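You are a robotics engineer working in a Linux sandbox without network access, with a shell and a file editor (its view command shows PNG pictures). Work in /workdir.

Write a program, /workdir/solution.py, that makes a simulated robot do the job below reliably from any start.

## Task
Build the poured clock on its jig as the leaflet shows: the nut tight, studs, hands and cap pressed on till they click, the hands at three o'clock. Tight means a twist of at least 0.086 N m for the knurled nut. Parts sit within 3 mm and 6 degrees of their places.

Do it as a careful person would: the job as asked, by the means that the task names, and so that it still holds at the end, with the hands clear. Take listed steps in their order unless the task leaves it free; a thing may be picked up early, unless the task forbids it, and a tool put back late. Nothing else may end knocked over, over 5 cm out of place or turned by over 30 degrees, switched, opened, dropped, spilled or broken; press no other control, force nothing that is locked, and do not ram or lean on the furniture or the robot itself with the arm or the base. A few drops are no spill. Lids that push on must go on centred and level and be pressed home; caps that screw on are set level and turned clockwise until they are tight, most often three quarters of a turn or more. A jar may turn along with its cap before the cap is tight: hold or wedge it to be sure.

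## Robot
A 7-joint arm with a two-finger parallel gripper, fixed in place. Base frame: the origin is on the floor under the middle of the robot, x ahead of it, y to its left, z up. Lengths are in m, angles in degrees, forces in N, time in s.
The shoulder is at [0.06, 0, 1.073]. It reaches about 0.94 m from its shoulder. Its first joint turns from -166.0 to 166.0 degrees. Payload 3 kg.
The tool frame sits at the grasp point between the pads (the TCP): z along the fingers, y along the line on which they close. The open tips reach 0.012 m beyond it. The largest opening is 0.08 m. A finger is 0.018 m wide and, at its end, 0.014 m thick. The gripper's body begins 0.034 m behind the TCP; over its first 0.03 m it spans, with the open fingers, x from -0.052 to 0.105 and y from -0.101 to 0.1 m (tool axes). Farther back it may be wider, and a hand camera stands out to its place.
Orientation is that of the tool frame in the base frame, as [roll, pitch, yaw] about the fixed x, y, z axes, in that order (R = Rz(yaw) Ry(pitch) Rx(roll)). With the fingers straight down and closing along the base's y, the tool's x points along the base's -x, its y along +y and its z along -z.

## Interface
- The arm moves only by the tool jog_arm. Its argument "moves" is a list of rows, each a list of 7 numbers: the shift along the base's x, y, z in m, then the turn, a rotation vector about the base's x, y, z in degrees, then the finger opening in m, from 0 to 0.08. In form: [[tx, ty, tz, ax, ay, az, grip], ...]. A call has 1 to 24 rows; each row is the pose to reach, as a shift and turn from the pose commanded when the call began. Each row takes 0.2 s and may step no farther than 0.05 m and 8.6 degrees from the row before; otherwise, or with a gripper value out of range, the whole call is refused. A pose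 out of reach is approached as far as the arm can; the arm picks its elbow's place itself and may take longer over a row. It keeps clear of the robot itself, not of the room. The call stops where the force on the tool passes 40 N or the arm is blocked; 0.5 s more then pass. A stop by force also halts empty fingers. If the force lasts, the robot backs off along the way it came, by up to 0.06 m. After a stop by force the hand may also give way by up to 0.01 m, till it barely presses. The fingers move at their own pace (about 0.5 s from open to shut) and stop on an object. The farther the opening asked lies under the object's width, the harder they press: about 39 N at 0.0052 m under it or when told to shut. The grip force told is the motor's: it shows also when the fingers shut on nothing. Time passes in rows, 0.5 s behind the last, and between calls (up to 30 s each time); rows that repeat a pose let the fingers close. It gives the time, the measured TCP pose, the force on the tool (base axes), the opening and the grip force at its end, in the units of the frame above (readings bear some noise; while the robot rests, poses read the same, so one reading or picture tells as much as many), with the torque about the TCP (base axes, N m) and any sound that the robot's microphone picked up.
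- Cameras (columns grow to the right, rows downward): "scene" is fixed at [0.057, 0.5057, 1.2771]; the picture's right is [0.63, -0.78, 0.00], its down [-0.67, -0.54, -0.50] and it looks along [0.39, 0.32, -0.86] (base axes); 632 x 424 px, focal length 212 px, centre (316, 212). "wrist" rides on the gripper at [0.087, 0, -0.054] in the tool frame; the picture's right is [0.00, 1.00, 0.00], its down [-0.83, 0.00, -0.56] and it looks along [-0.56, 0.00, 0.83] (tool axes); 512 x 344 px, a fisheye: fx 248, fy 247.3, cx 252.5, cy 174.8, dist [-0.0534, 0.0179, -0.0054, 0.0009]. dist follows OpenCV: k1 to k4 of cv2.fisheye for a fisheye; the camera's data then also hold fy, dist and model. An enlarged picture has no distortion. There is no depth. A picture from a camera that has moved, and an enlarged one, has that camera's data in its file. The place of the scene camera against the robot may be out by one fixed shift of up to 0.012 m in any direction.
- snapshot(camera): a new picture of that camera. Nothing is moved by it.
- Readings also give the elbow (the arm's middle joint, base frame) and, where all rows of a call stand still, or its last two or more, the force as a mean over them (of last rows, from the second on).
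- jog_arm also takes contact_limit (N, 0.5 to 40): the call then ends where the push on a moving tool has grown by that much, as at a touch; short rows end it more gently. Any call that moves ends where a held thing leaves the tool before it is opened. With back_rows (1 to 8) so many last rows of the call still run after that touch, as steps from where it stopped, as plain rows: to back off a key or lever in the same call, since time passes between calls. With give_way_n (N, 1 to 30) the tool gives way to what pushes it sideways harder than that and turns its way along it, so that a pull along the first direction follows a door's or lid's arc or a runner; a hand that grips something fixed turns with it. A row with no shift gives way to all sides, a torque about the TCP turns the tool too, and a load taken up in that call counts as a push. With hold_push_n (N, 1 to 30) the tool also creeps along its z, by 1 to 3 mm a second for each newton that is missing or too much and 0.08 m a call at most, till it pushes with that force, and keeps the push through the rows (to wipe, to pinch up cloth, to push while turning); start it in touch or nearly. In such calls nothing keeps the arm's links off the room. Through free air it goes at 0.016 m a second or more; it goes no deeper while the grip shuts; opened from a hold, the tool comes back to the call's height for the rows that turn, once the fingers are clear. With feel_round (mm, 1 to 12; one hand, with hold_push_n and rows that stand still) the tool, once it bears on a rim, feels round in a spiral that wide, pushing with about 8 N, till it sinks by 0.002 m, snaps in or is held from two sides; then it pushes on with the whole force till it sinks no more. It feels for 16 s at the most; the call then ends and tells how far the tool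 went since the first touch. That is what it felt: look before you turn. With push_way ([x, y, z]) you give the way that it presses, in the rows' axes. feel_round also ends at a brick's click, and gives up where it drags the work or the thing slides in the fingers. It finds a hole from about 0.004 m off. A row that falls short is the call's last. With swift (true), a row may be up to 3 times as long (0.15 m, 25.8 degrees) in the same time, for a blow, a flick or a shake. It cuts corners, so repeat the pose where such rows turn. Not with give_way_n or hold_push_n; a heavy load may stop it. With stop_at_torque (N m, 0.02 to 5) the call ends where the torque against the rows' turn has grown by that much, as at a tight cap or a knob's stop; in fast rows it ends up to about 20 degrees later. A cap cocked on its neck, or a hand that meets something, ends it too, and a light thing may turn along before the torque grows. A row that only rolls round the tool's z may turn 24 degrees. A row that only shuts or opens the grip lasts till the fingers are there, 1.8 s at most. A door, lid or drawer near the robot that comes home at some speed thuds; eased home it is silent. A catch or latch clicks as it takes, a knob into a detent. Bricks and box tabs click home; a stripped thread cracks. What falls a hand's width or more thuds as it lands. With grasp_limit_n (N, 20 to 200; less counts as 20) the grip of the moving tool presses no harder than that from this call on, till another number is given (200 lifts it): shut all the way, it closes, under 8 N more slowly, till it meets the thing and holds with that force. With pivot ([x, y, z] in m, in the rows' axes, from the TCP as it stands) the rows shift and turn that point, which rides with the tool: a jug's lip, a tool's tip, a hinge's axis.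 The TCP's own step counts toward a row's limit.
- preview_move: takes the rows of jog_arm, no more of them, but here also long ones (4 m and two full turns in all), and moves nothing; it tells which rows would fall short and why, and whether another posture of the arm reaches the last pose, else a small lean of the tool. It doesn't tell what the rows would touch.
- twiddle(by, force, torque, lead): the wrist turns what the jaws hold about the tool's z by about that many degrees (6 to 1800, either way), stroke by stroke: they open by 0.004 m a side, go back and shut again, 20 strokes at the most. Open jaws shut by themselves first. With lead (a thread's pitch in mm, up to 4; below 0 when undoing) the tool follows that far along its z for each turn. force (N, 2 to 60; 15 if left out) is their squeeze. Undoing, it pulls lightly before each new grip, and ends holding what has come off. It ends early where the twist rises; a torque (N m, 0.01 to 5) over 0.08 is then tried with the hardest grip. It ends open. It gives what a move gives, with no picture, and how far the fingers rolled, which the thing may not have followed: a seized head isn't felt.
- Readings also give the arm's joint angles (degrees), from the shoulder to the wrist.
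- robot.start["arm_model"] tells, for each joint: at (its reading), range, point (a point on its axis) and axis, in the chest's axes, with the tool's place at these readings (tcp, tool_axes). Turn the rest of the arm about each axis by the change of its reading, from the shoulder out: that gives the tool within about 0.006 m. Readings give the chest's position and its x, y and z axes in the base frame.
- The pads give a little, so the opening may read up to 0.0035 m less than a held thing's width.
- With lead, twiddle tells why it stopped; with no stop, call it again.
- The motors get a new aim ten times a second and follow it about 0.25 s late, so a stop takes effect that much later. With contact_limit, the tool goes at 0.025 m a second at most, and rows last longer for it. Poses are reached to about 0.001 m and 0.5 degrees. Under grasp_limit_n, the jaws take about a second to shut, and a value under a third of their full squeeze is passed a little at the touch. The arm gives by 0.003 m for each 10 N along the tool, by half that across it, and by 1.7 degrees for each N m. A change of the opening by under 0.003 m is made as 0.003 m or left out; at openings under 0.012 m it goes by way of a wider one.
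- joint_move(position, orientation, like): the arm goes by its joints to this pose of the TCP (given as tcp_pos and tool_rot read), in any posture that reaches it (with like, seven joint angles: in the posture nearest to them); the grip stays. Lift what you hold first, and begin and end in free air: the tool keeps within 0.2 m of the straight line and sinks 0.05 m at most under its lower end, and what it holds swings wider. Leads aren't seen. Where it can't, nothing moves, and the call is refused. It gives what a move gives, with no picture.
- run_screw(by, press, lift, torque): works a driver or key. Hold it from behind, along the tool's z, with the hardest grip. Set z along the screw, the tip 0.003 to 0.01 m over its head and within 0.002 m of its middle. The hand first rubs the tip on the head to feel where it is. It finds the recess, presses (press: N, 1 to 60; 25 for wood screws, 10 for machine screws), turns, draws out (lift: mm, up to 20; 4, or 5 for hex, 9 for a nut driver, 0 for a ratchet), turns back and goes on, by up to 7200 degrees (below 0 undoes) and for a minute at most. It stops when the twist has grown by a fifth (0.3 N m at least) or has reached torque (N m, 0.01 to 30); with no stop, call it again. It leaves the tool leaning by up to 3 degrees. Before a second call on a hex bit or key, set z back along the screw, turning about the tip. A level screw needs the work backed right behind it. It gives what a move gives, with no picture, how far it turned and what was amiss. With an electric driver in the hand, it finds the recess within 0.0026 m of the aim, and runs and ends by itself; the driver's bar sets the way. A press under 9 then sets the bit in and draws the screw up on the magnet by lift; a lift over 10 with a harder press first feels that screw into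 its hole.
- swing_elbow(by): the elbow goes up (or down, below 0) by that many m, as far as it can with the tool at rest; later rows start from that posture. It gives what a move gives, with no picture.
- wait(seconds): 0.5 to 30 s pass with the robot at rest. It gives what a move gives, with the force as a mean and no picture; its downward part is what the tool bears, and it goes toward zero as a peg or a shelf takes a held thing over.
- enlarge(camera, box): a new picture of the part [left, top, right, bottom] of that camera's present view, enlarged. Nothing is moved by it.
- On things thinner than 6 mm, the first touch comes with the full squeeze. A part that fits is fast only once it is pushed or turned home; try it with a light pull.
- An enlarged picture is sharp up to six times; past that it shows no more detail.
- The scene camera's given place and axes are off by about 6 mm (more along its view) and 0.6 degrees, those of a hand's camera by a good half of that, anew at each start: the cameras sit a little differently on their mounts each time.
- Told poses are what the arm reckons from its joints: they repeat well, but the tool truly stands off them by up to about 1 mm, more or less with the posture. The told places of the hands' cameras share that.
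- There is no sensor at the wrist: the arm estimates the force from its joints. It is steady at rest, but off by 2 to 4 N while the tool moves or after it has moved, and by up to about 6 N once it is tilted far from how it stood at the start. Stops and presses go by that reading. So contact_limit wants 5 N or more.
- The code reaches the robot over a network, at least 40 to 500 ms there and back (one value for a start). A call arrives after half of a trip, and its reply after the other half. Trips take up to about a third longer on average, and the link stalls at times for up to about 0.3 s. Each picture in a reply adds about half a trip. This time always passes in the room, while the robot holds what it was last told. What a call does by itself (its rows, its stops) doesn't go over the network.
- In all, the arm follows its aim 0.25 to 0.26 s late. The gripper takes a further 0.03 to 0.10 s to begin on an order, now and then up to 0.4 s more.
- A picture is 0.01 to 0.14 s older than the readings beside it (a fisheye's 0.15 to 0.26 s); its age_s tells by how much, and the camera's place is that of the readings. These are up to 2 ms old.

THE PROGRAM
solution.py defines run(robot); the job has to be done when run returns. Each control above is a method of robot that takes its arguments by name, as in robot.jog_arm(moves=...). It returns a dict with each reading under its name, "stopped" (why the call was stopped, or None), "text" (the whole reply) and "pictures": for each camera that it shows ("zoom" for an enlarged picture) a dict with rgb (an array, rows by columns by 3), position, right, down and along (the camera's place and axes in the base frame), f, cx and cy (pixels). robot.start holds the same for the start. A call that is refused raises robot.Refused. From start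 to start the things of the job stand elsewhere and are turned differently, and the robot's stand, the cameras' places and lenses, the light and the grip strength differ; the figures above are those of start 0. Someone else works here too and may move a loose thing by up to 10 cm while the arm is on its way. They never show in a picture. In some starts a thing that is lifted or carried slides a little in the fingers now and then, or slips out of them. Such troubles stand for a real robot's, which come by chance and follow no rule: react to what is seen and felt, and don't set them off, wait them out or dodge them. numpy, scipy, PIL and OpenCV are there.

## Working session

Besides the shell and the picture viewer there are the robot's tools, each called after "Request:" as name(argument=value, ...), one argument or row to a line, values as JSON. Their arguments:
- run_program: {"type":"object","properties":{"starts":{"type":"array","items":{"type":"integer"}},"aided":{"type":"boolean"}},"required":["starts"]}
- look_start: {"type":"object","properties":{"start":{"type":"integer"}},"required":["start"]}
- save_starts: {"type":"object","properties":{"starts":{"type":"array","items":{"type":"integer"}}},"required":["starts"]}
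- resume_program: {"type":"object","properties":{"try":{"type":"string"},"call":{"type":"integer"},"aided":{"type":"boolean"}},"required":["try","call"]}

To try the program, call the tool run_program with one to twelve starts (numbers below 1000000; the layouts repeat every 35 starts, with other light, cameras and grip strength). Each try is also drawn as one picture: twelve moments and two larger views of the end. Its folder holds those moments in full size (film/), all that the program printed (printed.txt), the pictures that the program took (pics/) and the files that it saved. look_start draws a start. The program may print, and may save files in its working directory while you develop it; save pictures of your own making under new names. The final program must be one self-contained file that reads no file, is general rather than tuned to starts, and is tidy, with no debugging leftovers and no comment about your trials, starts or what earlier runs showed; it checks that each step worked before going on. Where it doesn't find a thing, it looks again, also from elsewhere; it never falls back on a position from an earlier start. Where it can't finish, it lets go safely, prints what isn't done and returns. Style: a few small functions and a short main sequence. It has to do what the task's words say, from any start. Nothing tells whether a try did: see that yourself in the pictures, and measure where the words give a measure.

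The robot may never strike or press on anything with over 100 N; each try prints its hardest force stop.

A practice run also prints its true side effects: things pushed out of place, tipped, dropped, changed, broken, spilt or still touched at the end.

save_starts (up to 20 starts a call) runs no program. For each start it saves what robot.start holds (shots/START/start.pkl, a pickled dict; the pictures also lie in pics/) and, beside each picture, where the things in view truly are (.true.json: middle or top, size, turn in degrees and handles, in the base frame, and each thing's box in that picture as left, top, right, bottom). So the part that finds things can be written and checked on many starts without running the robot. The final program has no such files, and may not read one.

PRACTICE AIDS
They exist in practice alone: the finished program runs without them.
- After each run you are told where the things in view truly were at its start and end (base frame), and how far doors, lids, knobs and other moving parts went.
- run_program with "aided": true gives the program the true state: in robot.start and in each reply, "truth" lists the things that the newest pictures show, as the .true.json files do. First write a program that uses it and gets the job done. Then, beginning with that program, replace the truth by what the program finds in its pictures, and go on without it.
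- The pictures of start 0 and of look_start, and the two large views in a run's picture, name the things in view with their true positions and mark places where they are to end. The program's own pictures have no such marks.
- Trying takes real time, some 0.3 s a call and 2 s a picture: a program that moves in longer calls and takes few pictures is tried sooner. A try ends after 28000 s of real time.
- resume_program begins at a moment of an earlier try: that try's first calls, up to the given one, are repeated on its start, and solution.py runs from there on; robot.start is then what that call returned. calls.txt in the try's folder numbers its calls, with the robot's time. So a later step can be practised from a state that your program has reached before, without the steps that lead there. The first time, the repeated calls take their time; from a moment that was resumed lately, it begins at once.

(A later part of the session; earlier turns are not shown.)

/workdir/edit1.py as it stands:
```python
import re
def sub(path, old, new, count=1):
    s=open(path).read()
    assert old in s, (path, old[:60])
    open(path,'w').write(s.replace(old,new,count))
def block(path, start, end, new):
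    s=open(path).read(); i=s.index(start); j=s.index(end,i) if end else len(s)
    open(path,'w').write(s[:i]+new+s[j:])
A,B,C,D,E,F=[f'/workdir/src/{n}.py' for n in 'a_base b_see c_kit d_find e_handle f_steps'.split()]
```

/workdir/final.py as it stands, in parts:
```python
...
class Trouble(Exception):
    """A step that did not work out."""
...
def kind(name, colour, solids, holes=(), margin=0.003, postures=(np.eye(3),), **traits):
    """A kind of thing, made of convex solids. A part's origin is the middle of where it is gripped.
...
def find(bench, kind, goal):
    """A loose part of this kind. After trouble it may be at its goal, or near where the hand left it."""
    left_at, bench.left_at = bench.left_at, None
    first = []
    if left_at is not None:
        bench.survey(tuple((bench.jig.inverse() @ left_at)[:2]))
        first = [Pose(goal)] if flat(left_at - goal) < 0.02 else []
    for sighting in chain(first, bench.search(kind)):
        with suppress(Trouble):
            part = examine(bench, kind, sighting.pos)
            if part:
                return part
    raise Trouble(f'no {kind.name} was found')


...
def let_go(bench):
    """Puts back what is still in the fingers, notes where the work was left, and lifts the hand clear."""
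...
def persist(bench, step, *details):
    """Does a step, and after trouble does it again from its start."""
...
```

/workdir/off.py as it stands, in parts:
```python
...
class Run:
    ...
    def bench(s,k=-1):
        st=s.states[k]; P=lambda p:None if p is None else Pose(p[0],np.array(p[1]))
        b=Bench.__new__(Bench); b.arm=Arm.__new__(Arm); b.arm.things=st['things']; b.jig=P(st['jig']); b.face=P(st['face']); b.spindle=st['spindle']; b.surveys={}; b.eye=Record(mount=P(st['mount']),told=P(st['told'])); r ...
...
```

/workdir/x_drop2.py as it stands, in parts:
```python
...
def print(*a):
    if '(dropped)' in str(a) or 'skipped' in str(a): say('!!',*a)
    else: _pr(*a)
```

```bash
cd /workdir; cat src/e_handle.py
```

```text
# ---------------------------------------------------------------- taking and placing

PLAY = 0.008


def crowding(tool, opening, obstacles):
    near = obstacles[(flat(obstacles - tool.pos) < 0.2) & (obstacles[:, 2] > tool.pos[2] - TIPS - 0.0005)]
    room = clearances(tool, opening, near)
    return np.maximum(0.005 - room, 0).sum() + 3 * np.maximum(-room, 0).sum()


def awkwardness(tool, opening, *obstacles):
    """How badly a pose of the tool suits the room round it and the arm."""
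    crowded = sum(crowding(tool, opening, points) for points in obstacles)
    lowness = max(0.765 - (tool @ [[0.112, 0, -0.042], [0, -0.102, -0.035], [0, 0.102, -0.035]])[:, 2].min(), 0)
    twist = wrist_turn(tool)
    return 1000 * (crowded + 5 * lowness + max(overreach(tool), 0)) + 3 * (twist / 135) ** 8 + abs(twist + 60) / 200


def surroundings(bench, part):
    points = np.concatenate([bench.arm.obstacles(), clutter(bench, part)])
    return points[flat(points - part.pose.pos) < 0.2]


def choose_grip(bench, part, goals):
    """The tool's pose in the part's frame, and the width there, that suit best where it lies and where it goes."""
    obstacles, options = [surroundings(bench, part), *bench.snags], []
    pitches = (0, -8, 8, -16, 16) + (24, 32) * int(bench.way_out(part.pose.pos).any())
    for (turn, width, tips), pitch in product(part.kind.grips, pitches):
        middle = Pose(tips, tool_axes(turn, pitch)) @ Pose([0, 0, -TIPS])
        later = min(awkwardness(goal @ middle, 0) for goal in goals[::3])
        roll = np.degrees(np.arcsin((part.pose @ middle).axes[2, 1]))
        if part.kind.rights_itself:
            middle = Pose(tips, tool_axes(turn, pitch, roll)) @ Pose([0, 0, -TIPS])
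        askew = abs(pitch) / 8 + abs(roll) / (4 if part.kind.rights_itself else 1) + 100 * tips[2]
        askew += 150 * flat(tips) + 300 * abs(width - part.kind.width)
        for shift in (0, -0.005, 0.005) + (-0.008, 0.008) * bool(part.kind.tipped):
            grip = middle @ Pose([shift, 0, 0])
            dip = max(tips[2] - 0.001 - (grip @ [[-0.009, 0, TIPS], [0.009, 0, TIPS]])[:, 2].min(), 0)
            cost = awkwardness(part.pose @ (grip + dip * UP), width + PLAY, *obstacles)
            options.append((cost + later + askew + 300 * abs(shift) + 1000 * dip, grip + dip * UP, width))
    return min(options, key=lambda option: option[0])[1:]


def safe_height(bench, tool):
    """The least height at which the tool in this pose, and the held part, clear what stands on the table."""
    points, kind, part = bench.arm.obstacles(), bench.held.kind, tool @ bench.held.hold
    under = points[flat(points - part.pos) < kind.size + 0.015, 2].max(initial=REST_TOP)
    tool += (under + 0.008 - (part @ kind.corners)[:, 2].min()) * UP
    while not bench.arm.is_clear(tool, bench.held.width):
        tool += 0.005 * UP
    return tool.pos[2]


def ferry(bench, goal):
    """Carries the held part gently and no higher than need be, and ends in this pose of the tool."""
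    arm = bench.arm
    poses = [arm.aim] + path(arm.aim, goal, 0.015, True)
    rows = np.arange(len(poses))
    ramps = 0.015 * np.maximum(np.abs(rows - rows[:, None]) - 1, 0)
    heights = np.max([safe_height(bench, pose) for pose in poses] - ramps, axis=1)
    poses = [Pose(at_height(pose.pos, z), pose.axes) for pose, z in zip(poses, heights)]
    arm.go(path(arm.aim, poses[0], 0.02) + poses[1:] + path(poses[-1], goal, 0.01), arm.grip)


def drag_out(bench, part):
    """Sets a corner of the shut fingers on a part that they can't get round, and draws it toward more room."""
    def room(way):
        gaps = [flat(beside - top - far * way).min(initial=0.025) for far in (0.008, 0.016, 0.03)]
        return sum(gaps) - 0.012 * way @ bench.jig.axes[:, 1]

    arm, points, top = bench.arm, surroundings(bench, part), part.pose @ [0, 0, part.kind.top]
    beside = points[points[:, 2] > part.pose.pos[2] - 0.003]
    shift = max(0.02, 0.8 * part.kind.size) * max(unit(np.arange(0, 360, 15.0)), key=room)
    tools = [Pose(top, tool_axes(yaw, 25, 12 * side)) @ Pose([0.009, -0.014 * side, -TIPS])
             for yaw, side in product(range(0, 360, 15), (-1, 1))]
    tool = min(tools, key=lambda tool: awkwardness(tool, 0, points) + awkwardness(tool + shift, 0, points))
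    arm.rise()
    arm.set_grip(0.0)
    arm.travel(tool + 0.025 * UP)
    arm.sink(tool + -0.008 * UP, 5)
    arm.move(arm.aim + shift, step=0.002, hold_push_n=5, push_way=[0, 0, -1])
    arm.rise()
    bench.snags = []


def grasp(bench, part, grip, width):
    """Grips a part after a last look at it."""
    arm, kind = bench.arm, part.kind
    arm.travel(part.pose @ grip @ Pose([0, 0, -0.045]), width + PLAY)
    view = bench.eye.zoom(part.pose.pos, kind.size + 0.008)
    pose, _ = fit([*part.views, view], kind, part.pose, SPREAD, (0.0015, 0.0008))
    if fit([view], kind, pose, SPREAD / 4, [0.001])[1] < 0.3 and not bench.way_out(pose.pos).any():
        raise Trouble('it is no longer where it was')
    pose = Pose(pose.pos, turned(0, 0, pose.yaw - part.pose.yaw) @ part.pose.axes)
    if arm.sink(pose @ grip) > max(0.004 if kind.tipped else 0.0025, 0.0015 - (grip @ [0, 0, TIPS])[2]):
        reach = (width + PLAY) / 2 + 0.007
        bench.snags.append(arm.pose @ block((-0.005, 0.005), (-reach, reach), [TIPS]))
        if sum(flat(snag - pose.pos).min() < 0.04 for snag in bench.snags) > 1:
            drag_out(bench, part)
        raise Trouble('the fingers met something')
    arm.follow([(arm.aim, max(width - 0.0005, kind.squeeze + 0.0035))] + [(arm.aim, kind.squeeze)] * 3)
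    hold = arm.pose.inverse() @ pose
    squared = turned(-np.degrees(np.arcsin(hold.axes[1, 2])), 0, 0) @ hold.axes
    bench.held = Record(kind=kind, width=width, hold=Pose(hold.pos * [1, 0, 1], squared), home=arm.aim)


def take(bench, part, grip, width):
    arm, way = bench.arm, bench.way_out(part.pose.pos)
    grasp(bench, part, grip, width)
    if way.any():
        arm.move(arm.aim + 0.015 * way + 0.003 * UP, step=0.004)
    arm.rise(safe_height(bench, arm.aim))
    check_grip(bench)


def is_held(bench):
    arm, width, kind = bench.arm, bench.held.width, bench.held.kind
    least = max(min(width, kind.width) - 0.0045, kind.squeeze + 0.0007)
    return least < arm.opening < width + 0.002 and 'left the tool' not in str(arm.reply['stopped'])


def check_grip(bench):
    if not is_held(bench):
        raise Trouble('it is not in the fingers')


def take_aim(bench, goal, place, lean):
    """Finds how the part sits in the fingers now, and where the place's mark is; gives the tool's pose for the goal.

    lean: by about how much the part may have tipped in the fingers."""
    held, tool = bench.held, bench.arm.pose
    check_grip(bench)
    view = bench.eye.zoom(tool @ held.hold.pos - 0.008 * UP, held.kind.size + 0.016)
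    pose, quality = fit([view], held.kind, view.tool @ held.hold, [0.0006, 0.0006, 0.002, lean, lean, 3],
                        (0.003, 0.003, 0.001, 0.0006))
    if quality > 0.4:
        held.hold = view.tool.inverse() @ pose
    if place.mark:
        mark, quality = fit([view], place.mark, Pose(at_height(goal.pos, place.rim)), [0.002, 0.002, 0, 0, 0, 0])
        goal = Pose(at_height(mark.pos, goal.pos[2]), goal.axes) if quality > 0.6 else goal
    return goal @ held.hold.inverse()


def destination(goals, rim, snug, mark=None):
    """Where a part goes: its possible poses, the height that it has to pass, and what shows at that height."""
    return Record(goals=goals, rim=rim, snug=snug, mark=mark)


def lower(bench, place):
    """Lowers the held part into the handiest goal; gives the tool's pose for that goal."""
    arm, held = bench.arm, bench.held
    goal = min(place.goals,
               key=lambda goal: awkwardness(goal @ held.hold.inverse(), held.width + PLAY, arm.obstacles()))
    over = (place.rim + 0.003 - (goal @ held.kind.corners)[:, 2].min()) * UP
    ferry(bench, goal @ held.hold.inverse() + over + 0.012 * UP)
    for attempt, lean in enumerate((1.5, 3 if place.mark else 6, 6, 6)):
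        tool = take_aim(bench, goal, place, lean)
        arm.move(tool + over, step=0.005, rest=1)
        arm.settle()
        if arm.sink(tool, 6) < place.snug:
            return tool
        if attempt or not place.mark:
            arm.follow([(arm.aim, arm.grip)] * 3, hold_push_n=9, feel_round=2 + attempt / 2, push_way=[0, 0, -1])
            tool = Pose(at_height(arm.pose.pos, tool.pos[2]), tool.axes)
            if arm.pose.pos[2] < tool.pos[2] or arm.sink(tool, 6) < place.snug:
                return tool
        arm.rise(tool.pos[2] + over[2] + 0.012)
    raise Trouble('it did not find its way in')


def release(bench):
    bench.arm.set_grip(bench.held.width + PLAY)
    bench.held = None


def carry(bench, part, place):
    """Takes a part and lowers it into a place, still held."""
    take(bench, part, *choose_grip(bench, part, place.goals))
    return lower(bench, place)


def take_tipped(bench, part, heel):
    """Takes a part from the table with the tool tipped back, the fingers' lowest corners at x = heel."""
    corner = Pose([heel, 0, part.kind.bottom + 0.0008], tool_axes(180, 47))
    take(bench, part, corner @ Pose([0.009, 0, -TIPS]), part.kind.width)


def stand_up(bench, part):
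    """Lays a part in the open. If it has fallen over, the tipped hand then takes it and is tipped back.

    A stud goes into the rack, but one that stands on its head is only laid on its side. Gives where the part is put."""
    spot, heading = open_spot(bench), bench.jig.yaw + 75
    racked = part.kind.tipped < 180 and 'stud' in part.kind.name
    foot = free_rack_hole(bench) - 0.005 * UP if racked else spot
    carry(bench, part, destination([level(spot - part.kind.bottom * UP, heading)], TABLE, 0.02))
    release(bench)
    laid = examine(bench, part.kind, spot + 0.015 * UP)
    if laid and laid.kind.tipped == part.kind.tipped == 180:
        laid.pose = level(laid.pose.pos, heading)
    elif not laid or laid.kind.tipped % 180 == 0 or part.kind.tipped == 180 or abs(wrap(laid.pose.yaw - heading)) > 35:
        return spot + 0.015 * UP
    kind = laid.kind
    take_tipped(bench, laid, -0.002 if kind.tipped == 180 else -0.0045)
    goal = level(foot, bench.jig.yaw - 90) @ Pose([0.0007, 0, 0], turned(0, min(kind.tipped, 73), 0)) @ Pose(-kind.foot)
    lower(bench, destination([goal], foot[2] + 0.005, 0.003 if racked else 0.02))
    release(bench)
    return at_height(foot, 0.755)


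def turn_over(bench, part):
    """Lays a clock hand in the open, holds it point down a little past upright, and lets it topple over."""
    laid = examine(bench, part.kind, stand_up(bench, part))
    if laid:
        take_tipped(bench, laid, -0.001)
        hub = level(at_height(laid.pose.pos, TABLE + 0.062), bench.jig.yaw + 180) @ Pose(axes=turned(0, 100, 0))
        ferry(bench, hub @ bench.held.hold.inverse())
        release(bench)


def is_hemmed_in(bench, part, place):
    """Tells whether the part can only be taken far from its middle, or at a steep slant."""
    grip = choose_grip(bench, part, place.goals)[0]
    return flat(grip.pos) > 0.012 or abs(grip.axes[2, 0]) > 0.35


def put_in(bench, kind, place):
    """Finds a part of this kind and lowers it into its place, still held."""
    part = find(bench, kind, place.goals[0].pos)
    for _ in range(3):
        if part and (part.kind.tipped or is_hemmed_in(bench, part, place)):
            part = examine(bench, kind, stand_up(bench, part))
    if not part or part.kind.tipped:
        raise Trouble('it did not stay upright')
    return carry(bench, part, place)


def clicked(arm):
    return arm.heard.rfind('snap') > arm.heard.rfind('pop')


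def press(arm, tool):
    """Presses ever harder toward this pose of the tool until something snaps or slides, then eases off."""
    for depth in np.arange(1, 7) * 0.003:
        if clicked(arm) or arm.reply['force'][2] > 26 or arm.pose.pos[2] < tool.pos[2] - 0.0015:
            break
        arm.move(tool + -depth * UP, step=0.0012, contact_limit=32)
    arm.move(Pose(at_height(tool.pos, arm.pose.pos[2]), tool.axes))
    return clicked(arm)


def touch(bench, point, opening, force=6):
    """Sets the fingertips, this far apart, down on what lies under a point; gives how far over the point that is."""
    arm = bench.arm
    tool = within_reach(Pose(point + (TIPS + bench.sag) * UP, tool_axes(attitude(arm.aim)[2])), point)
    arm.move(raised(arm.aim, tool.pos[2] + 0.014))
    arm.move(raised(tool, arm.aim.pos[2]))
    arm.set_grip(opening)
    arm.sink(tool + -0.004 * UP, force)
    return arm.pose.pos[2] - tool.pos[2]


def let_go(bench):
    """Puts back what is still in the fingers, notes where the work was left, and lifts the hand clear."""
    arm = bench.arm
    if bench.held and is_held(bench):
        with suppress(Trouble):
            ferry(bench, bench.held.home + 0.02 * UP)
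            arm.sink(bench.held.home)
    bench.held, bench.left_at = None, arm.pose.pos
    arm.set_grip(min(max(arm.opening + PLAY, 0.02), 0.08))
    arm.rise()


def persist(bench, step, *details):
    """Does a step, and after trouble does it again from its start."""
    bench.left_at, bench.snags, bench.arm.heard = None, [], ''
    for _ in range(8):
        try:
            return step(bench, *details)
        except Trouble as trouble:
            print(f'{step.__name__}: {trouble}')
            let_go(bench)
    raise Trouble(f'{step.__name__} failed again and again')
```

```bash
cd /workdir; ls -d tries/* 2>/dev/null | tail -5; grep -rc "was found" --include=printed.txt . 2>/dev/null | grep -v ":0" | tail -20; grep -n -A3 "class Trouble" src/a_base.py; sed -n '/^def run/,$p' src/f_steps.py; cat mk.sh
```

```text
./runs/038_start22/printed.txt:1
./runs/033_start50/printed.txt:1
./runs/042_start73/printed.txt:2
./runs/038_start26/printed.txt:5
./runs/037_start44/printed.txt:5
./runs/035_start7/printed.txt:2
./runs/048_start118/printed.txt:8
./runs/033_start37/printed.txt:1
./runs/042_start75/printed.txt:2
./runs/042_start100/printed.txt:2
./runs/028_start0/printed.txt:3
./runs/025_start5/printed.txt:2
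./runs/040_start1/printed.txt:3
./runs/039_start23/printed.txt:5
./runs/033_start42/printed.txt:1
./runs/051_start132/printed.txt:6
./runs/038_start21/printed.txt:5
./runs/025_start0/printed.txt:3
./runs/043_start3/printed.txt:8
./runs/038_start24/printed.txt:5
25:class Trouble(Exception):
26-    """A step that did not work out."""
27-
28-
def run(robot):
    bench = Bench(robot)
    for done, (name, *step) in enumerate(STEPS):
        try:
            persist(bench, *step)
        except (Trouble, robot.Refused) as trouble:
            print(f'Stopped at {name}: {trouble}. Not done:', ', '.join(left[0] for left in STEPS[done:]))
            break
    with suppress(Trouble, robot.Refused):
        let_go(bench)
        bench.arm.rise(0.95)
#!/bin/sh
cat src/[a-y]_*.py > final.py; cat final.py devlib.py $1 > solution.py; python3 -c "import ast;ast.parse(open('/workdir/solution.py').read())"; wc -l final.py
```

```bash
cd /workdir; cat > ed52.py <<'EOF'
from edit1 import *
sub(A, '''    """A step that did not work out."""
''', '''    """A step that did not work out."""


class Missing(Trouble):
    """A part that shows nowhere."""
''')
sub(D, "raise Trouble(f'no {kind.name} was found')", "raise Missing(f'no {kind.name} was found')")
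sub(E, '''    """Does a step, and after trouble does it again from its start."""
    bench.left_at, bench.snags, bench.arm.heard = None, [], \'\'
''', '''    """Does a step, and after trouble does it again from its start. Three vain searches in a row end it."""
    bench.left_at, bench.snags, bench.arm.heard, vain = None, [], \'\', 0
''')
sub(E, '''            let_go(bench)
    raise Trouble(f'{step.__name__} failed again and again')''', '''            let_go(bench)
            vain = vain + 1 if isinstance(trouble, Missing) else 0
        if vain == 3:
            break
    raise Trouble(f'{step.__name__} failed again and again')''')
EOF
python3 ed52.py && ./mk.sh && cp final.py solution.py && diff old/solution_051.py solution.py; cp solution.py old/solution_052.py
python3 - <<'EOF'
import importlib.util, types
spec = importlib.util.spec_from_file_location('s', '/workdir/solution.py'); s = importlib.util.module_from_spec(spec); spec.loader.exec_module(s)
s.let_go = lambda b: None
def trial(seq):
    it = iter(seq); n = [0]
    def step(b):
        n[0] += 1
        e = next(it)
        if e: raise e('x')
        return 'ok'
    b = types.SimpleNamespace(arm=types.SimpleNamespace())
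    try: r = s.persist(b, step)
    except s.Trouble as t: r = str(t)
    return r, n[0]
M, T = s.Missing, s.Trouble
import io, contextlib
with contextlib.redirect_stdout(io.StringIO()):
    out = [trial([None]), trial([M]*8), trial([M, M, T, M, M, None]), trial([T]*8)]
print(out)
EOF
grep -nE "open\(|pickle|truth|imwrite|\.save\(" solution.py
```

```text
1477 final.py
28a29,32
> class Missing(Trouble):
>     """A part that shows nowhere."""
> 
> 
809c813
<     raise Trouble(f'no {kind.name} was found')
---
>     raise Missing(f'no {kind.name} was found')
1132,1133c1136,1137
<     """Does a step, and after trouble does it again from its start."""
<     bench.left_at, bench.snags, bench.arm.heard = None, [], ''
---
>     """Does a step, and after trouble does it again from its start. Three vain searches in a row end it."""
>     bench.left_at, bench.snags, bench.arm.heard, vain = None, [], '', 0
1139a1144,1146
>             vain = vain + 1 if isinstance(trouble, Missing) else 0
>         if vain == 3:
>             break
[('ok', 1), ('step failed again and again', 3), ('ok', 6), ('step failed again and again', 8)]
```

Request:
run_program(
  starts=[137,138,139,140,141,142,143,144,145,146],
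  aided=false,
)

```text
start 137: the program ran to its end; ended at 1375 s after 626 calls; force stops 0; side effects: none; picture: runs/052_start137/film.png
truly, at the start (base frame, m): clock movement middle [0.157, 0.432, 0.769], turned -123.0 degrees; heart clock face middle [0.131, 0.729, 0.776], turned -47.0 degrees; rubber washer middle [0.405, 0.218, 0.758], turned 138.0 degrees; brass washer middle [0.45, 0.178, 0.758], turned 138.0 degrees; gold hour stud middle [0.34, 0.387, 0.755], turned 135.0 degrees; gold hour stud middle [0.363, 0.364, 0.755], turned 135.0 degrees; gold hour stud middle [0.386, 0.341, 0.755], turned 135.0 degrees; gold hour stud middle [0.41, 0.317, 0.755], turned 135.0 degrees; white hour stud middle [0.396, 0.547, 0.748], turned -59.0 degrees; white hour stud middle [0.422, 0.495, 0.748], turned 113.0 degrees; white hour stud middle [0.489, 0.462, 0.748], turned -167.0 degrees; white hour stud middle [0.433, 0.341, 0.755], turned 135.0 degrees; white hour stud middle [0.386, 0.434, 0.755], turned 135.0 degrees; white hour stud middle [0.461, 0.437, 0.748], turned 16.0 degrees; white hour stud middle [0.522, 0.55, 0.748], turned 36.0 degrees; knurled nut middle [0.439, 0.255, 0.761], turned 138.0 degrees
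truly, at the end (base frame, m): heart clock face middle [0.269, 0.55, 0.781], turned -46.0 degrees; gold hour stud middle [0.315, 0.511, 0.786], turned 94.0 degrees; gold hour stud middle [0.23, 0.513, 0.786], turned 111.0 degrees; gold hour stud middle [0.231, 0.598, 0.786], turned 165.0 degrees; gold hour stud middle [0.316, 0.596, 0.786], turned -161.0 degrees; white hour stud middle [0.331, 0.538, 0.786], turned 166.0 degrees; white hour stud middle [0.256, 0.497, 0.786], turned 69.0 degrees; white hour stud middle [0.259, 0.613, 0.786], turned -136.0 degrees; white hour stud middle [0.331, 0.569, 0.786], turned 166.0 degrees; white hour stud middle [0.287, 0.496, 0.786], turned 138.0 degrees; white hour stud middle [0.215, 0.54, 0.786], turned 62.0 degrees; white hour stud middle [0.215, 0.571, 0.786], turned 67.0 degrees; white hour stud middle [0.29, 0.612, 0.786], turned 10.0 degrees; knurled nut middle [0.272, 0.554, 0.79], turned 162.0 degrees; hour hand middle [0.284, 0.542, 0.8], turned -47.0 degrees; minute hand middle [0.289, 0.571, 0.807], turned -45.0 degrees

start 138: the program ran to its end; ended at 1531 s after 802 calls; force stops 0; side effects: none; picture: runs/052_start138/film.png
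truly, at the start (base frame, m): clock movement middle [0.328, 0.302, 0.769], turned -33.0 degrees; heart clock face middle [0.114, 0.663, 0.776], turned -47.0 degrees; rubber washer middle [0.434, 0.269, 0.758], turned 130.0 degrees; brass washer middle [0.472, 0.223, 0.758], turned 130.0 degrees; gold hour stud middle [0.357, 0.421, 0.755], turned 138.0 degrees; gold hour stud middle [0.382, 0.399, 0.755], turned 138.0 degrees; gold hour stud middle [0.407, 0.377, 0.755], turned 138.0 degrees; gold hour stud middle [0.431, 0.355, 0.755], turned 138.0 degrees; white hour stud middle [0.413, 0.557, 0.748], turned -5.0 degrees; white hour stud middle [0.542, 0.543, 0.748], turned -8.0 degrees; white hour stud middle [0.548, 0.497, 0.748], turned -131.0 degrees; white hour stud middle [0.551, 0.456, 0.748], turned 91.0 degrees; white hour stud middle [0.392, 0.532, 0.748], turned -134.0 degrees; white hour stud middle [0.466, 0.523, 0.748], turned -173.0 degrees; white hour stud middle [0.503, 0.453, 0.748], turned -106.0 degrees; white hour stud middle [0.475, 0.404, 0.755], turned 138.0 degrees
truly, at the end (base frame, m): heart clock face middle [0.268, 0.552, 0.781], turned -46.0 degrees; gold hour stud middle [0.231, 0.6, 0.786], turned 139.0 degrees; gold hour stud middle [0.23, 0.515, 0.786], turned 96.0 degrees; gold hour stud middle [0.314, 0.513, 0.786], turned 97.0 degrees; gold hour stud middle [0.316, 0.598, 0.786], turned -159.0 degrees; white hour stud middle [0.289, 0.614, 0.786], turned -34.0 degrees; white hour stud middle [0.287, 0.498, 0.786], turned -23.0 degrees; white hour stud middle [0.215, 0.573, 0.786], turned 54.0 degrees; white hour stud middle [0.33, 0.54, 0.786], turned 91.0 degrees; white hour stud middle [0.214, 0.542, 0.786], turned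 125.0 degrees; white hour stud middle [0.256, 0.499, 0.786], turned 156.0 degrees; white hour stud middle [0.331, 0.571, 0.786], turned -75.0 degrees; white hour stud middle [0.258, 0.615, 0.786], turned 69.0 degrees; knurled nut middle [0.272, 0.556, 0.79], turned 153.0 degrees; hour hand middle [0.284, 0.544, 0.8], turned -46.0 degrees; minute hand middle [0.289, 0.572, 0.807], turned -46.0 degrees
set_stud: it is not in the fingers

start 139: the program ran to its end; ended at 1253 s after 644 calls; force stops 0; side effects: none; picture: runs/052_start139/film.png
truly, at the start (base frame, m): clock movement middle [0.233, 0.422, 0.769], turned 107.0 degrees; heart clock face middle [0.024, 0.787, 0.776], turned -56.0 degrees; rubber washer middle [0.442, 0.312, 0.758], turned 135.0 degrees; brass washer middle [0.485, 0.27, 0.758], turned 135.0 degrees; gold hour stud middle [0.34, 0.555, 0.755], turned -21.0 degrees; gold hour stud middle [0.327, 0.484, 0.748], turned 112.0 degrees; gold hour stud middle [0.416, 0.464, 0.755], turned 135.0 degrees; gold hour stud middle [0.439, 0.44, 0.755], turned 135.0 degrees; white hour stud middle [0.393, 0.534, 0.755], turned 135.0 degrees; white hour stud middle [0.514, 0.59, 0.748], turned -173.0 degrees; white hour stud middle [0.439, 0.487, 0.755], turned 135.0 degrees; white hour stud middle [0.481, 0.61, 0.748], turned -25.0 degrees; white hour stud middle [0.413, 0.661, 0.748], turned 150.0 degrees; white hour stud middle [0.439, 0.534, 0.755], turned 135.0 degrees; white hour stud middle [0.606, 0.603, 0.748], turned -105.0 degrees; white hour stud middle [0.556, 0.494, 0.748], turned 70.0 degrees
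truly, at the end (base frame, m): heart clock face middle [0.268, 0.621, 0.781], turned -45.0 degrees; brass washer middle [0.272, 0.626, 0.786], turned 165.0 degrees; gold hour stud middle [0.315, 0.668, 0.786], turned -141.0 degrees; gold hour stud middle [0.231, 0.668, 0.786], turned 113.0 degrees; gold hour stud middle [0.315, 0.583, 0.786], turned 112.0 degrees; gold hour stud middle [0.23, 0.584, 0.786], turned 150.0 degrees; white hour stud middle [0.257, 0.568, 0.786], turned 105.0 degrees; white hour stud middle [0.215, 0.642, 0.786], turned -143.0 degrees; white hour stud middle [0.215, 0.611, 0.786], turned -179.0 degrees; white hour stud middle [0.258, 0.684, 0.786], turned -24.0 degrees; white hour stud middle [0.331, 0.61, 0.786], turned 105.0 degrees; white hour stud middle [0.331, 0.641, 0.786], turned 165.0 degrees; white hour stud middle [0.289, 0.684, 0.786], turned -75.0 degrees; white hour stud middle [0.288, 0.568, 0.786], turned 99.0 degrees; knurled nut middle [0.273, 0.626, 0.79], turned 146.0 degrees; hour hand middle [0.284, 0.614, 0.8], turned -45.0 degrees

start 140: the program ran to its end; ended at 1437 s after 707 calls; force stops 2, the hardest at 40 N; side effects: none; picture: runs/052_start140/film.png
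truly, at the start (base frame, m): clock movement middle [0.196, 0.361, 0.769], turned 120.0 degrees; heart clock face middle [0.145, 0.674, 0.776], turned -61.0 degrees; rubber washer middle [0.422, 0.179, 0.758], turned 131.0 degrees; brass washer middle [0.461, 0.133, 0.758], turned 131.0 degrees; gold hour stud middle [0.373, 0.443, 0.752], turned -68.0 degrees; gold hour stud middle [0.424, 0.426, 0.748], turned -3.0 degrees; gold hour stud middle [0.381, 0.284, 0.755], turned 138.0 degrees; gold hour stud middle [0.406, 0.261, 0.755], turned 138.0 degrees; white hour stud middle [0.411, 0.461, 0.748], turned 143.0 degrees; white hour stud middle [0.379, 0.33, 0.755], turned 138.0 degrees; white hour stud middle [0.403, 0.308, 0.755], turned 138.0 degrees; white hour stud middle [0.428, 0.286, 0.755], turned 138.0 degrees; white hour stud middle [0.516, 0.438, 0.748], turned -48.0 degrees; white hour stud middle [0.505, 0.496, 0.748], turned -2.0 degrees; white hour stud middle [0.557, 0.446, 0.748], turned 76.0 degrees; white hour stud middle [0.45, 0.311, 0.755], turned 138.0 degrees
truly, at the end (base frame, m): heart clock face middle [0.304, 0.516, 0.781], turned -46.0 degrees; gold hour stud middle [0.266, 0.478, 0.786], turned -127.0 degrees; gold hour stud middle [0.267, 0.563, 0.786], turned 49.0 degrees; gold hour stud middle [0.351, 0.477, 0.786], turned -174.0 degrees; gold hour stud middle [0.351, 0.562, 0.786], turned -172.0 degrees; white hour stud middle [0.251, 0.536, 0.786], turned 161.0 degrees; white hour stud middle [0.251, 0.505, 0.786], turned -180.0 degrees; white hour stud middle [0.367, 0.535, 0.786], turned -141.0 degrees; white hour stud middle [0.324, 0.462, 0.786], turned 143.0 degrees; white hour stud middle [0.366, 0.504, 0.786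], turned -54.0 degrees; white hour stud middle [0.325, 0.578, 0.786], turned 83.0 degrees; white hour stud middle [0.294, 0.578, 0.786], turned 115.0 degrees; white hour stud middle [0.292, 0.462, 0.786], turned 139.0 degrees; knurled nut middle [0.308, 0.52, 0.79], turned 152.0 degrees; hour hand middle [0.32, 0.509, 0.8], turned -45.0 degrees; minute hand middle [0.325, 0.537, 0.807], turned -45.0 degrees
set_stud: it slipped out of the fingers
set_stud: it slipped out of the fingers

start 141: the program ran to its end; ended at 1350 s after 681 calls; force stops 0; side effects: none; picture: runs/052_start141/film.png
truly, at the start (base frame, m): clock movement middle [0.283, 0.473, 0.769], turned -103.0 degrees; heart clock face middle [0.114, 0.82, 0.776], turned -63.0 degrees; rubber washer middle [0.441, 0.384, 0.758], turned 146.0 degrees; brass washer middle [0.491, 0.351, 0.758], turned 146.0 degrees; gold hour stud middle [0.349, 0.624, 0.752], turned -108.0 degrees; gold hour stud middle [0.328, 0.538, 0.748], turned -94.0 degrees; gold hour stud middle [0.416, 0.534, 0.755], turned 135.0 degrees; gold hour stud middle [0.439, 0.511, 0.755], turned 135.0 degrees; white hour stud middle [0.393, 0.604, 0.755], turned 135.0 degrees; white hour stud middle [0.416, 0.581, 0.755], turned 135.0 degrees; white hour stud middle [0.439, 0.558, 0.755], turned 135.0 degrees; white hour stud middle [0.463, 0.534, 0.755], turned 135.0 degrees; white hour stud middle [0.42, 0.707, 0.748], turned 77.0 degrees; white hour stud middle [0.46, 0.716, 0.748], turned 103.0 degrees; white hour stud middle [0.452, 0.665, 0.748], turned 135.0 degrees; white hour stud middle [0.526, 0.595, 0.748], turned 111.0 degrees
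truly, at the end (base frame, m): heart clock face middle [0.268, 0.692, 0.781], turned -46.0 degrees; gold hour stud middle [0.23, 0.739, 0.786], turned 138.0 degrees; gold hour stud middle [0.23, 0.655, 0.786], turned -88.0 degrees; gold hour stud middle [0.315, 0.654, 0.786], turned 119.0 degrees; gold hour stud middle [0.315, 0.739, 0.786], turned 107.0 degrees; white hour stud middle [0.214, 0.682, 0.786], turned 165.0 degrees; white hour stud middle [0.287, 0.638, 0.786], turned 105.0 degrees; white hour stud middle [0.331, 0.712, 0.786], turned 120.0 degrees; white hour stud middle [0.33, 0.681, 0.786], turned 150.0 degrees; white hour stud middle [0.256, 0.639, 0.786], turned -165.0 degrees; white hour stud middle [0.289, 0.754, 0.786], turned -167.0 degrees; white hour stud middle [0.215, 0.713, 0.786], turned 135.0 degrees; white hour stud middle [0.257, 0.755, 0.786], turned 140.0 degrees; knurled nut middle [0.272, 0.697, 0.79], turned 169.0 degrees; hour hand middle [0.284, 0.685, 0.8], turned -46.0 degrees; minute hand middle [0.289, 0.714, 0.807], turned -45.0 degrees
clear_studs: it slipped out of the fingers
start_nut: it slipped out of the fingers

start 142: the program ran to its end; ended at 1206 s after 624 calls; force stops 0; side effects: none; picture: runs/052_start142/film.png
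truly, at the start (base frame, m): clock movement middle [0.516, 0.25, 0.769], turned -144.0 degrees; heart clock face middle [0.657, 0.461, 0.776], turned -129.0 degrees; rubber washer middle [0.493, -0.066, 0.758], turned 89.0 degrees; brass washer middle [0.492, -0.126, 0.758], turned 89.0 degrees; gold hour stud middle [0.608, 0.101, 0.755], turned 91.0 degrees; gold hour stud middle [0.609, 0.068, 0.755], turned 91.0 degrees; gold hour stud middle [0.61, 0.035, 0.755], turned 91.0 degrees; gold hour stud middle [0.611, 0.002, 0.755], turned 91.0 degrees; white hour stud middle [0.641, 0.101, 0.755], turned 91.0 degrees; white hour stud middle [0.644, 0.003, 0.755], turned 91.0 degrees; knurled nut middle [0.543, -0.068, 0.761], turned 89.0 degrees; hour hand middle [0.593, -0.08, 0.76], turned -91.0 degrees; minute hand middle [0.64, -0.135, 0.76], turned -91.0 degrees; centre cap middle [0.542, -0.127, 0.763], turned 89.0 degrees; parts board middle [0.577, -0.098, 0.75], turned -91.0 degrees; stud rack middle [0.643, 0.052, 0.747], turned -89.0 degrees
truly, at the end (base frame, m): heart clock face middle [0.679, 0.251, 0.781], turned -89.0 degrees; gold hour stud middle [0.625, 0.25, 0.786], turned 92.0 degrees; gold hour stud middle [0.745, 0.252, 0.786], turned 48.0 degrees; gold hour stud middle [0.686, 0.191, 0.786], turned 47.0 degrees; gold hour stud middle [0.685, 0.311, 0.786], turned 121.0 degrees; white hour stud middle [0.738, 0.222, 0.786], turned 78.0 degrees; white hour stud middle [0.655, 0.303, 0.786], turned -127.0 degrees; white hour stud middle [0.656, 0.199, 0.786], turned -178.0 degrees; white hour stud middle [0.634, 0.22, 0.786], turned 62.0 degrees; white hour stud middle [0.716, 0.199, 0.786], turned -22.0 degrees; white hour stud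 middle [0.633, 0.28, 0.786], turned -143.0 degrees; white hour stud middle [0.715, 0.303, 0.786], turned 67.0 degrees; white hour stud middle [0.737, 0.282, 0.786], turned 56.0 degrees; knurled nut middle [0.685, 0.251, 0.79], turned 96.0 degrees; hour hand middle [0.686, 0.234, 0.8], turned -88.0 degrees; minute hand middle [0.709, 0.251, 0.807], turned -90.0 degrees

start 143: the program ran to its end; ended at 1724 s after 811 calls; force stops 1, the hardest at 40 N; side effects: none; picture: runs/052_start143/film.png
truly, at the start (base frame, m): clock movement middle [0.475, 0.019, 0.769], turned 11.0 degrees; heart clock face middle [0.642, 0.358, 0.776], turned -73.0 degrees; rubber washer middle [0.488, -0.174, 0.758], turned 88.0 degrees; brass washer middle [0.486, -0.234, 0.758], turned 88.0 degrees; gold hour stud middle [0.594, 0.05, 0.748], turned 134.0 degrees; gold hour stud middle [0.555, -0.039, 0.755], turned 89.0 degrees; gold hour stud middle [0.554, -0.072, 0.755], turned 89.0 degrees; gold hour stud middle [0.554, -0.105, 0.755], turned 89.0 degrees; white hour stud middle [0.667, 0.014, 0.748], turned 66.0 degrees; white hour stud middle [0.588, -0.04, 0.755], turned 89.0 degrees; white hour stud middle [0.587, -0.073, 0.755], turned 89.0 degrees; white hour stud middle [0.704, -0.121, 0.748], turned -78.0 degrees; white hour stud middle [0.62, -0.073, 0.755], turned 89.0 degrees; white hour stud middle [0.67, -0.016, 0.748], turned -1.0 degrees; knurled nut middle [0.538, -0.176, 0.761], turned 88.0 degrees; hour hand middle [0.587, -0.189, 0.76], turned -92.0 degrees
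truly, at the end (base frame, m): heart clock face middle [0.63, 0.15, 0.781], turned -92.0 degrees; gold hour stud middle [0.637, 0.209, 0.786], turned 29.0 degrees; gold hour stud middle [0.576, 0.151, 0.786], turned 134.0 degrees; gold hour stud middle [0.696, 0.148, 0.786], turned 132.0 degrees; gold hour stud middle [0.634, 0.089, 0.786], turned 104.0 degrees; white hour stud middle [0.664, 0.097, 0.786], turned 35.0 degrees; white hour stud middle [0.689, 0.178, 0.786], turned 167.0 degrees; white hour stud middle [0.667, 0.2, 0.786], turned 68.0 degrees; white hour stud middle [0.687, 0.118, 0.786], turned -31.0 degrees; white hour stud middle [0.583, 0.121, 0.786], turned 49.0 degrees; white hour stud middle [0.607, 0.202, 0.786], turned 101.0 degrees; white hour stud middle [0.604, 0.098, 0.786], turned 104.0 degrees; white hour stud middle [0.585, 0.181, 0.786], turned 22.0 degrees; knurled nut middle [0.635, 0.15, 0.79], turned 126.0 degrees; hour hand middle [0.635, 0.133, 0.8], turned -92.0 degrees; minute hand middle [0.659, 0.149, 0.807], turned -91.0 degrees

start 144: the program ran to its end; ended at 1228 s after 637 calls; force stops 0; side effects: none; picture: runs/052_start144/film.png
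truly, at the start (base frame, m): clock movement middle [0.121, 0.428, 0.769], turned -97.0 degrees; heart clock face middle [0.042, 0.677, 0.776], turned -68.0 degrees; rubber washer middle [0.406, 0.125, 0.758], turned 136.0 degrees; brass washer middle [0.45, 0.084, 0.758], turned 136.0 degrees; gold hour stud middle [0.362, 0.353, 0.755], turned 136.0 degrees; gold hour stud middle [0.305, 0.348, 0.748], turned -1.0 degrees; gold hour stud middle [0.409, 0.307, 0.755], turned 136.0 degrees; gold hour stud middle [0.433, 0.284, 0.755], turned 136.0 degrees; white hour stud middle [0.467, 0.416, 0.748], turned -48.0 degrees; white hour stud middle [0.408, 0.354, 0.755], turned 136.0 degrees; white hour stud middle [0.442, 0.451, 0.748], turned 103.0 degrees; white hour stud middle [0.456, 0.308, 0.755], turned 136.0 degrees; white hour stud middle [0.381, 0.437, 0.748], turned -50.0 degrees; white hour stud middle [0.408, 0.554, 0.748], turned -112.0 degrees; white hour stud middle [0.532, 0.413, 0.748], turned -154.0 degrees; white hour stud middle [0.508, 0.358, 0.748], turned -122.0 degrees
truly, at the end (base frame, m): heart clock face middle [0.268, 0.48, 0.781], turned -46.0 degrees; gold hour stud middle [0.23, 0.528, 0.786], turned 107.0 degrees; gold hour stud middle [0.314, 0.442, 0.786], turned 44.0 degrees; gold hour stud middle [0.229, 0.443, 0.786], turned -179.0 degrees; gold hour stud middle [0.315, 0.526, 0.786], turned -179.0 degrees; white hour stud middle [0.33, 0.468, 0.786], turned -52.0 degrees; white hour stud middle [0.214, 0.501, 0.786], turned 166.0 degrees; white hour stud middle [0.288, 0.542, 0.786], turned -168.0 degrees; white hour stud middle [0.214, 0.47, 0.786], turned -165.0 degrees; white hour stud middle [0.256, 0.427, 0.786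], turned -171.0 degrees; white hour stud middle [0.287, 0.426, 0.786], turned -174.0 degrees; white hour stud middle [0.257, 0.543, 0.786], turned -108.0 degrees; white hour stud middle [0.33, 0.499, 0.786], turned -93.0 degrees; knurled nut middle [0.272, 0.485, 0.79], turned 160.0 degrees; hour hand middle [0.283, 0.473, 0.8], turned -46.0 degrees; minute hand middle [0.288, 0.502, 0.807], turned -44.0 degrees

start 145: the program ran to its end; ended at 1718 s after 794 calls; force stops 0; side effects: none; picture: runs/052_start145/film.png
truly, at the start (base frame, m): clock movement middle [0.192, 0.476, 0.769], turned 17.0 degrees; heart clock face middle [0.063, 0.765, 0.776], turned -48.0 degrees; rubber washer middle [0.42, 0.262, 0.758], turned 126.0 degrees; brass washer middle [0.455, 0.214, 0.758], turned 126.0 degrees; gold hour stud middle [0.379, 0.471, 0.755], turned 131.0 degrees; gold hour stud middle [0.401, 0.447, 0.755], turned 131.0 degrees; gold hour stud middle [0.423, 0.422, 0.755], turned 131.0 degrees; gold hour stud middle [0.444, 0.397, 0.755], turned 131.0 degrees; white hour stud middle [0.405, 0.665, 0.748], turned -121.0 degrees; white hour stud middle [0.483, 0.536, 0.748], turned 45.0 degrees; white hour stud middle [0.522, 0.518, 0.748], turned -63.0 degrees; white hour stud middle [0.545, 0.491, 0.748], turned 66.0 degrees; white hour stud middle [0.474, 0.615, 0.748], turned -6.0 degrees; white hour stud middle [0.453, 0.637, 0.748], turned -139.0 degrees; white hour stud middle [0.523, 0.572, 0.748], turned 167.0 degrees; white hour stud middle [0.616, 0.45, 0.748], turned -180.0 degrees
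truly, at the end (base frame, m): heart clock face middle [0.304, 0.586, 0.781], turned -46.0 degrees; brass washer middle [0.308, 0.59, 0.786], turned 164.0 degrees; gold hour stud middle [0.267, 0.634, 0.786], turned 144.0 degrees; gold hour stud middle [0.352, 0.631, 0.786], turned 82.0 degrees; gold hour stud middle [0.35, 0.547, 0.786], turned 83.0 degrees; gold hour stud middle [0.265, 0.549, 0.786], turned 147.0 degrees; white hour stud middle [0.322, 0.532, 0.786], turned -135.0 degrees; white hour stud middle [0.325, 0.648, 0.786], turned -171.0 degrees; white hour stud middle [0.294, 0.648, 0.786], turned -113.0 degrees; white hour stud middle [0.367, 0.604, 0.786], turned 95.0 degrees; white hour stud middle [0.251, 0.607, 0.786], turned 8.0 degrees; white hour stud middle [0.366, 0.573, 0.786], turned 129.0 degrees; white hour stud middle [0.25, 0.576, 0.786], turned -162.0 degrees; white hour stud middle [0.291, 0.533, 0.786], turned -179.0 degrees; knurled nut middle [0.308, 0.59, 0.79], turned 155.0 degrees; hour hand middle [0.319, 0.578, 0.8], turned -46.0 degrees
set_stud: it slipped out of the fingers
set_stud: the fingers met something
set_stud: the fingers met something

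start 146: the program ran to its end; ended at 1305 s after 624 calls; force stops 0; side effects: none; picture: runs/052_start146/film.png
truly, at the start (base frame, m): clock movement middle [0.472, 0.307, 0.769], turned 146.0 degrees; heart clock face middle [0.578, 0.503, 0.776], turned -91.0 degrees; rubber washer middle [0.45, -0.115, 0.758], turned 87.0 degrees; brass washer middle [0.447, -0.175, 0.758], turned 87.0 degrees; gold hour stud middle [0.496, 0.092, 0.748], turned 155.0 degrees; gold hour stud middle [0.593, 0.099, 0.748], turned -41.0 degrees; gold hour stud middle [0.622, -0.017, 0.755], turned 90.0 degrees; gold hour stud middle [0.622, -0.05, 0.755], turned 90.0 degrees; knurled nut middle [0.5, -0.118, 0.761], turned 87.0 degrees; hour hand middle [0.55, -0.132, 0.76], turned -93.0 degrees; minute hand middle [0.595, -0.188, 0.76], turned -93.0 degrees; centre cap middle [0.497, -0.178, 0.763], turned 87.0 degrees
truly, at the end (base frame, m): heart clock face middle [0.629, 0.199, 0.781], turned -91.0 degrees; gold hour stud middle [0.696, 0.198, 0.786], turned 155.0 degrees; gold hour stud middle [0.635, 0.139, 0.786], turned 170.0 degrees; gold hour stud middle [0.636, 0.259, 0.786], turned 150.0 degrees; gold hour stud middle [0.576, 0.2, 0.786], turned 135.0 degrees; white hour stud middle [0.605, 0.148, 0.786], turned 135.0 degrees; white hour stud middle [0.687, 0.169, 0.786], turned 178.0 degrees; white hour stud middle [0.584, 0.23, 0.786], turned 136.0 degrees; white hour stud middle [0.665, 0.147, 0.786], turned 135.0 degrees; white hour stud middle [0.688, 0.229, 0.786], turned -129.0 degrees; white hour stud middle [0.583, 0.17, 0.786], turned 61.0 degrees; white hour stud middle [0.666, 0.251, 0.786], turned -14.0 degrees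; white hour stud middle [0.606, 0.252, 0.786], turned 136.0 degrees; knurled nut middle [0.635, 0.2, 0.79], turned 95.0 degrees; hour hand middle [0.635, 0.183, 0.8], turned -91.0 degrees; minute hand middle [0.659, 0.2, 0.807], turned -90.0 degrees
```

```bash
cd /workdir; cat ends.py; python3 ends.py 051 && cp pics/m.png pics/ends051.png; python3 ends.py 052 && cp pics/m.png pics/ends052.png; for d in runs/052_*; do echo "== $d"; cat $d/printed.txt; done; ls runs/052_start139 runs/052_start139/film; cmp solution.py old/solution_052.py && echo unchanged
```

```text
# ends.py PREFIX : last on_spindle picture of each run
import sys,glob,cv2,numpy as np,os
ims=[]
for d in sorted(glob.glob(f'/workdir/runs/{sys.argv[1]}_*')):
    ps=sorted(glob.glob(d+'/pics/*.png'),key=os.path.getmtime) or sorted(glob.glob(d+'/pics/*.jpg'))
    ps=sorted(ps,key=lambda p:int(os.path.basename(p).split('_')[0]))
    im=cv2.resize(cv2.imread(ps[-1]),(380,380)); cv2.putText(im,os.path.basename(d)+' '+os.path.basename(ps[-1])[:4],(3,20),0,0.6,(0,255,255),2); ims.append(im)
while len(ims)%4: ims.append(ims[0]*0)
cv2.imwrite('/workdir/pics/m.png',np.vstack([np.hstack(ims[i:i+4]) for i in range(0,len(ims),4)]))
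== runs/052_start137
== runs/052_start138
set_stud: it is not in the fingers
== runs/052_start139
== runs/052_start140
set_stud: it slipped out of the fingers
set_stud: it slipped out of the fingers
== runs/052_start141
clear_studs: it slipped out of the fingers
start_nut: it slipped out of the fingers
== runs/052_start142
== runs/052_start143
== runs/052_start144
== runs/052_start145
set_stud: it slipped out of the fingers
set_stud: the fingers met something
set_stud: the fingers met something
== runs/052_start146
runs/052_start139:
calls.txt
film
film.png
pics
printed.txt
solution.py

runs/052_start139/film:
00_0s.png
01_32s.png
02_81s.png
03_121s.png
04_171s.png
05_246s.png
06_351s.png
07_571s.png
08_787s.png
09_919s.png
10_1075s.png
11_1253s.png
unchanged
```

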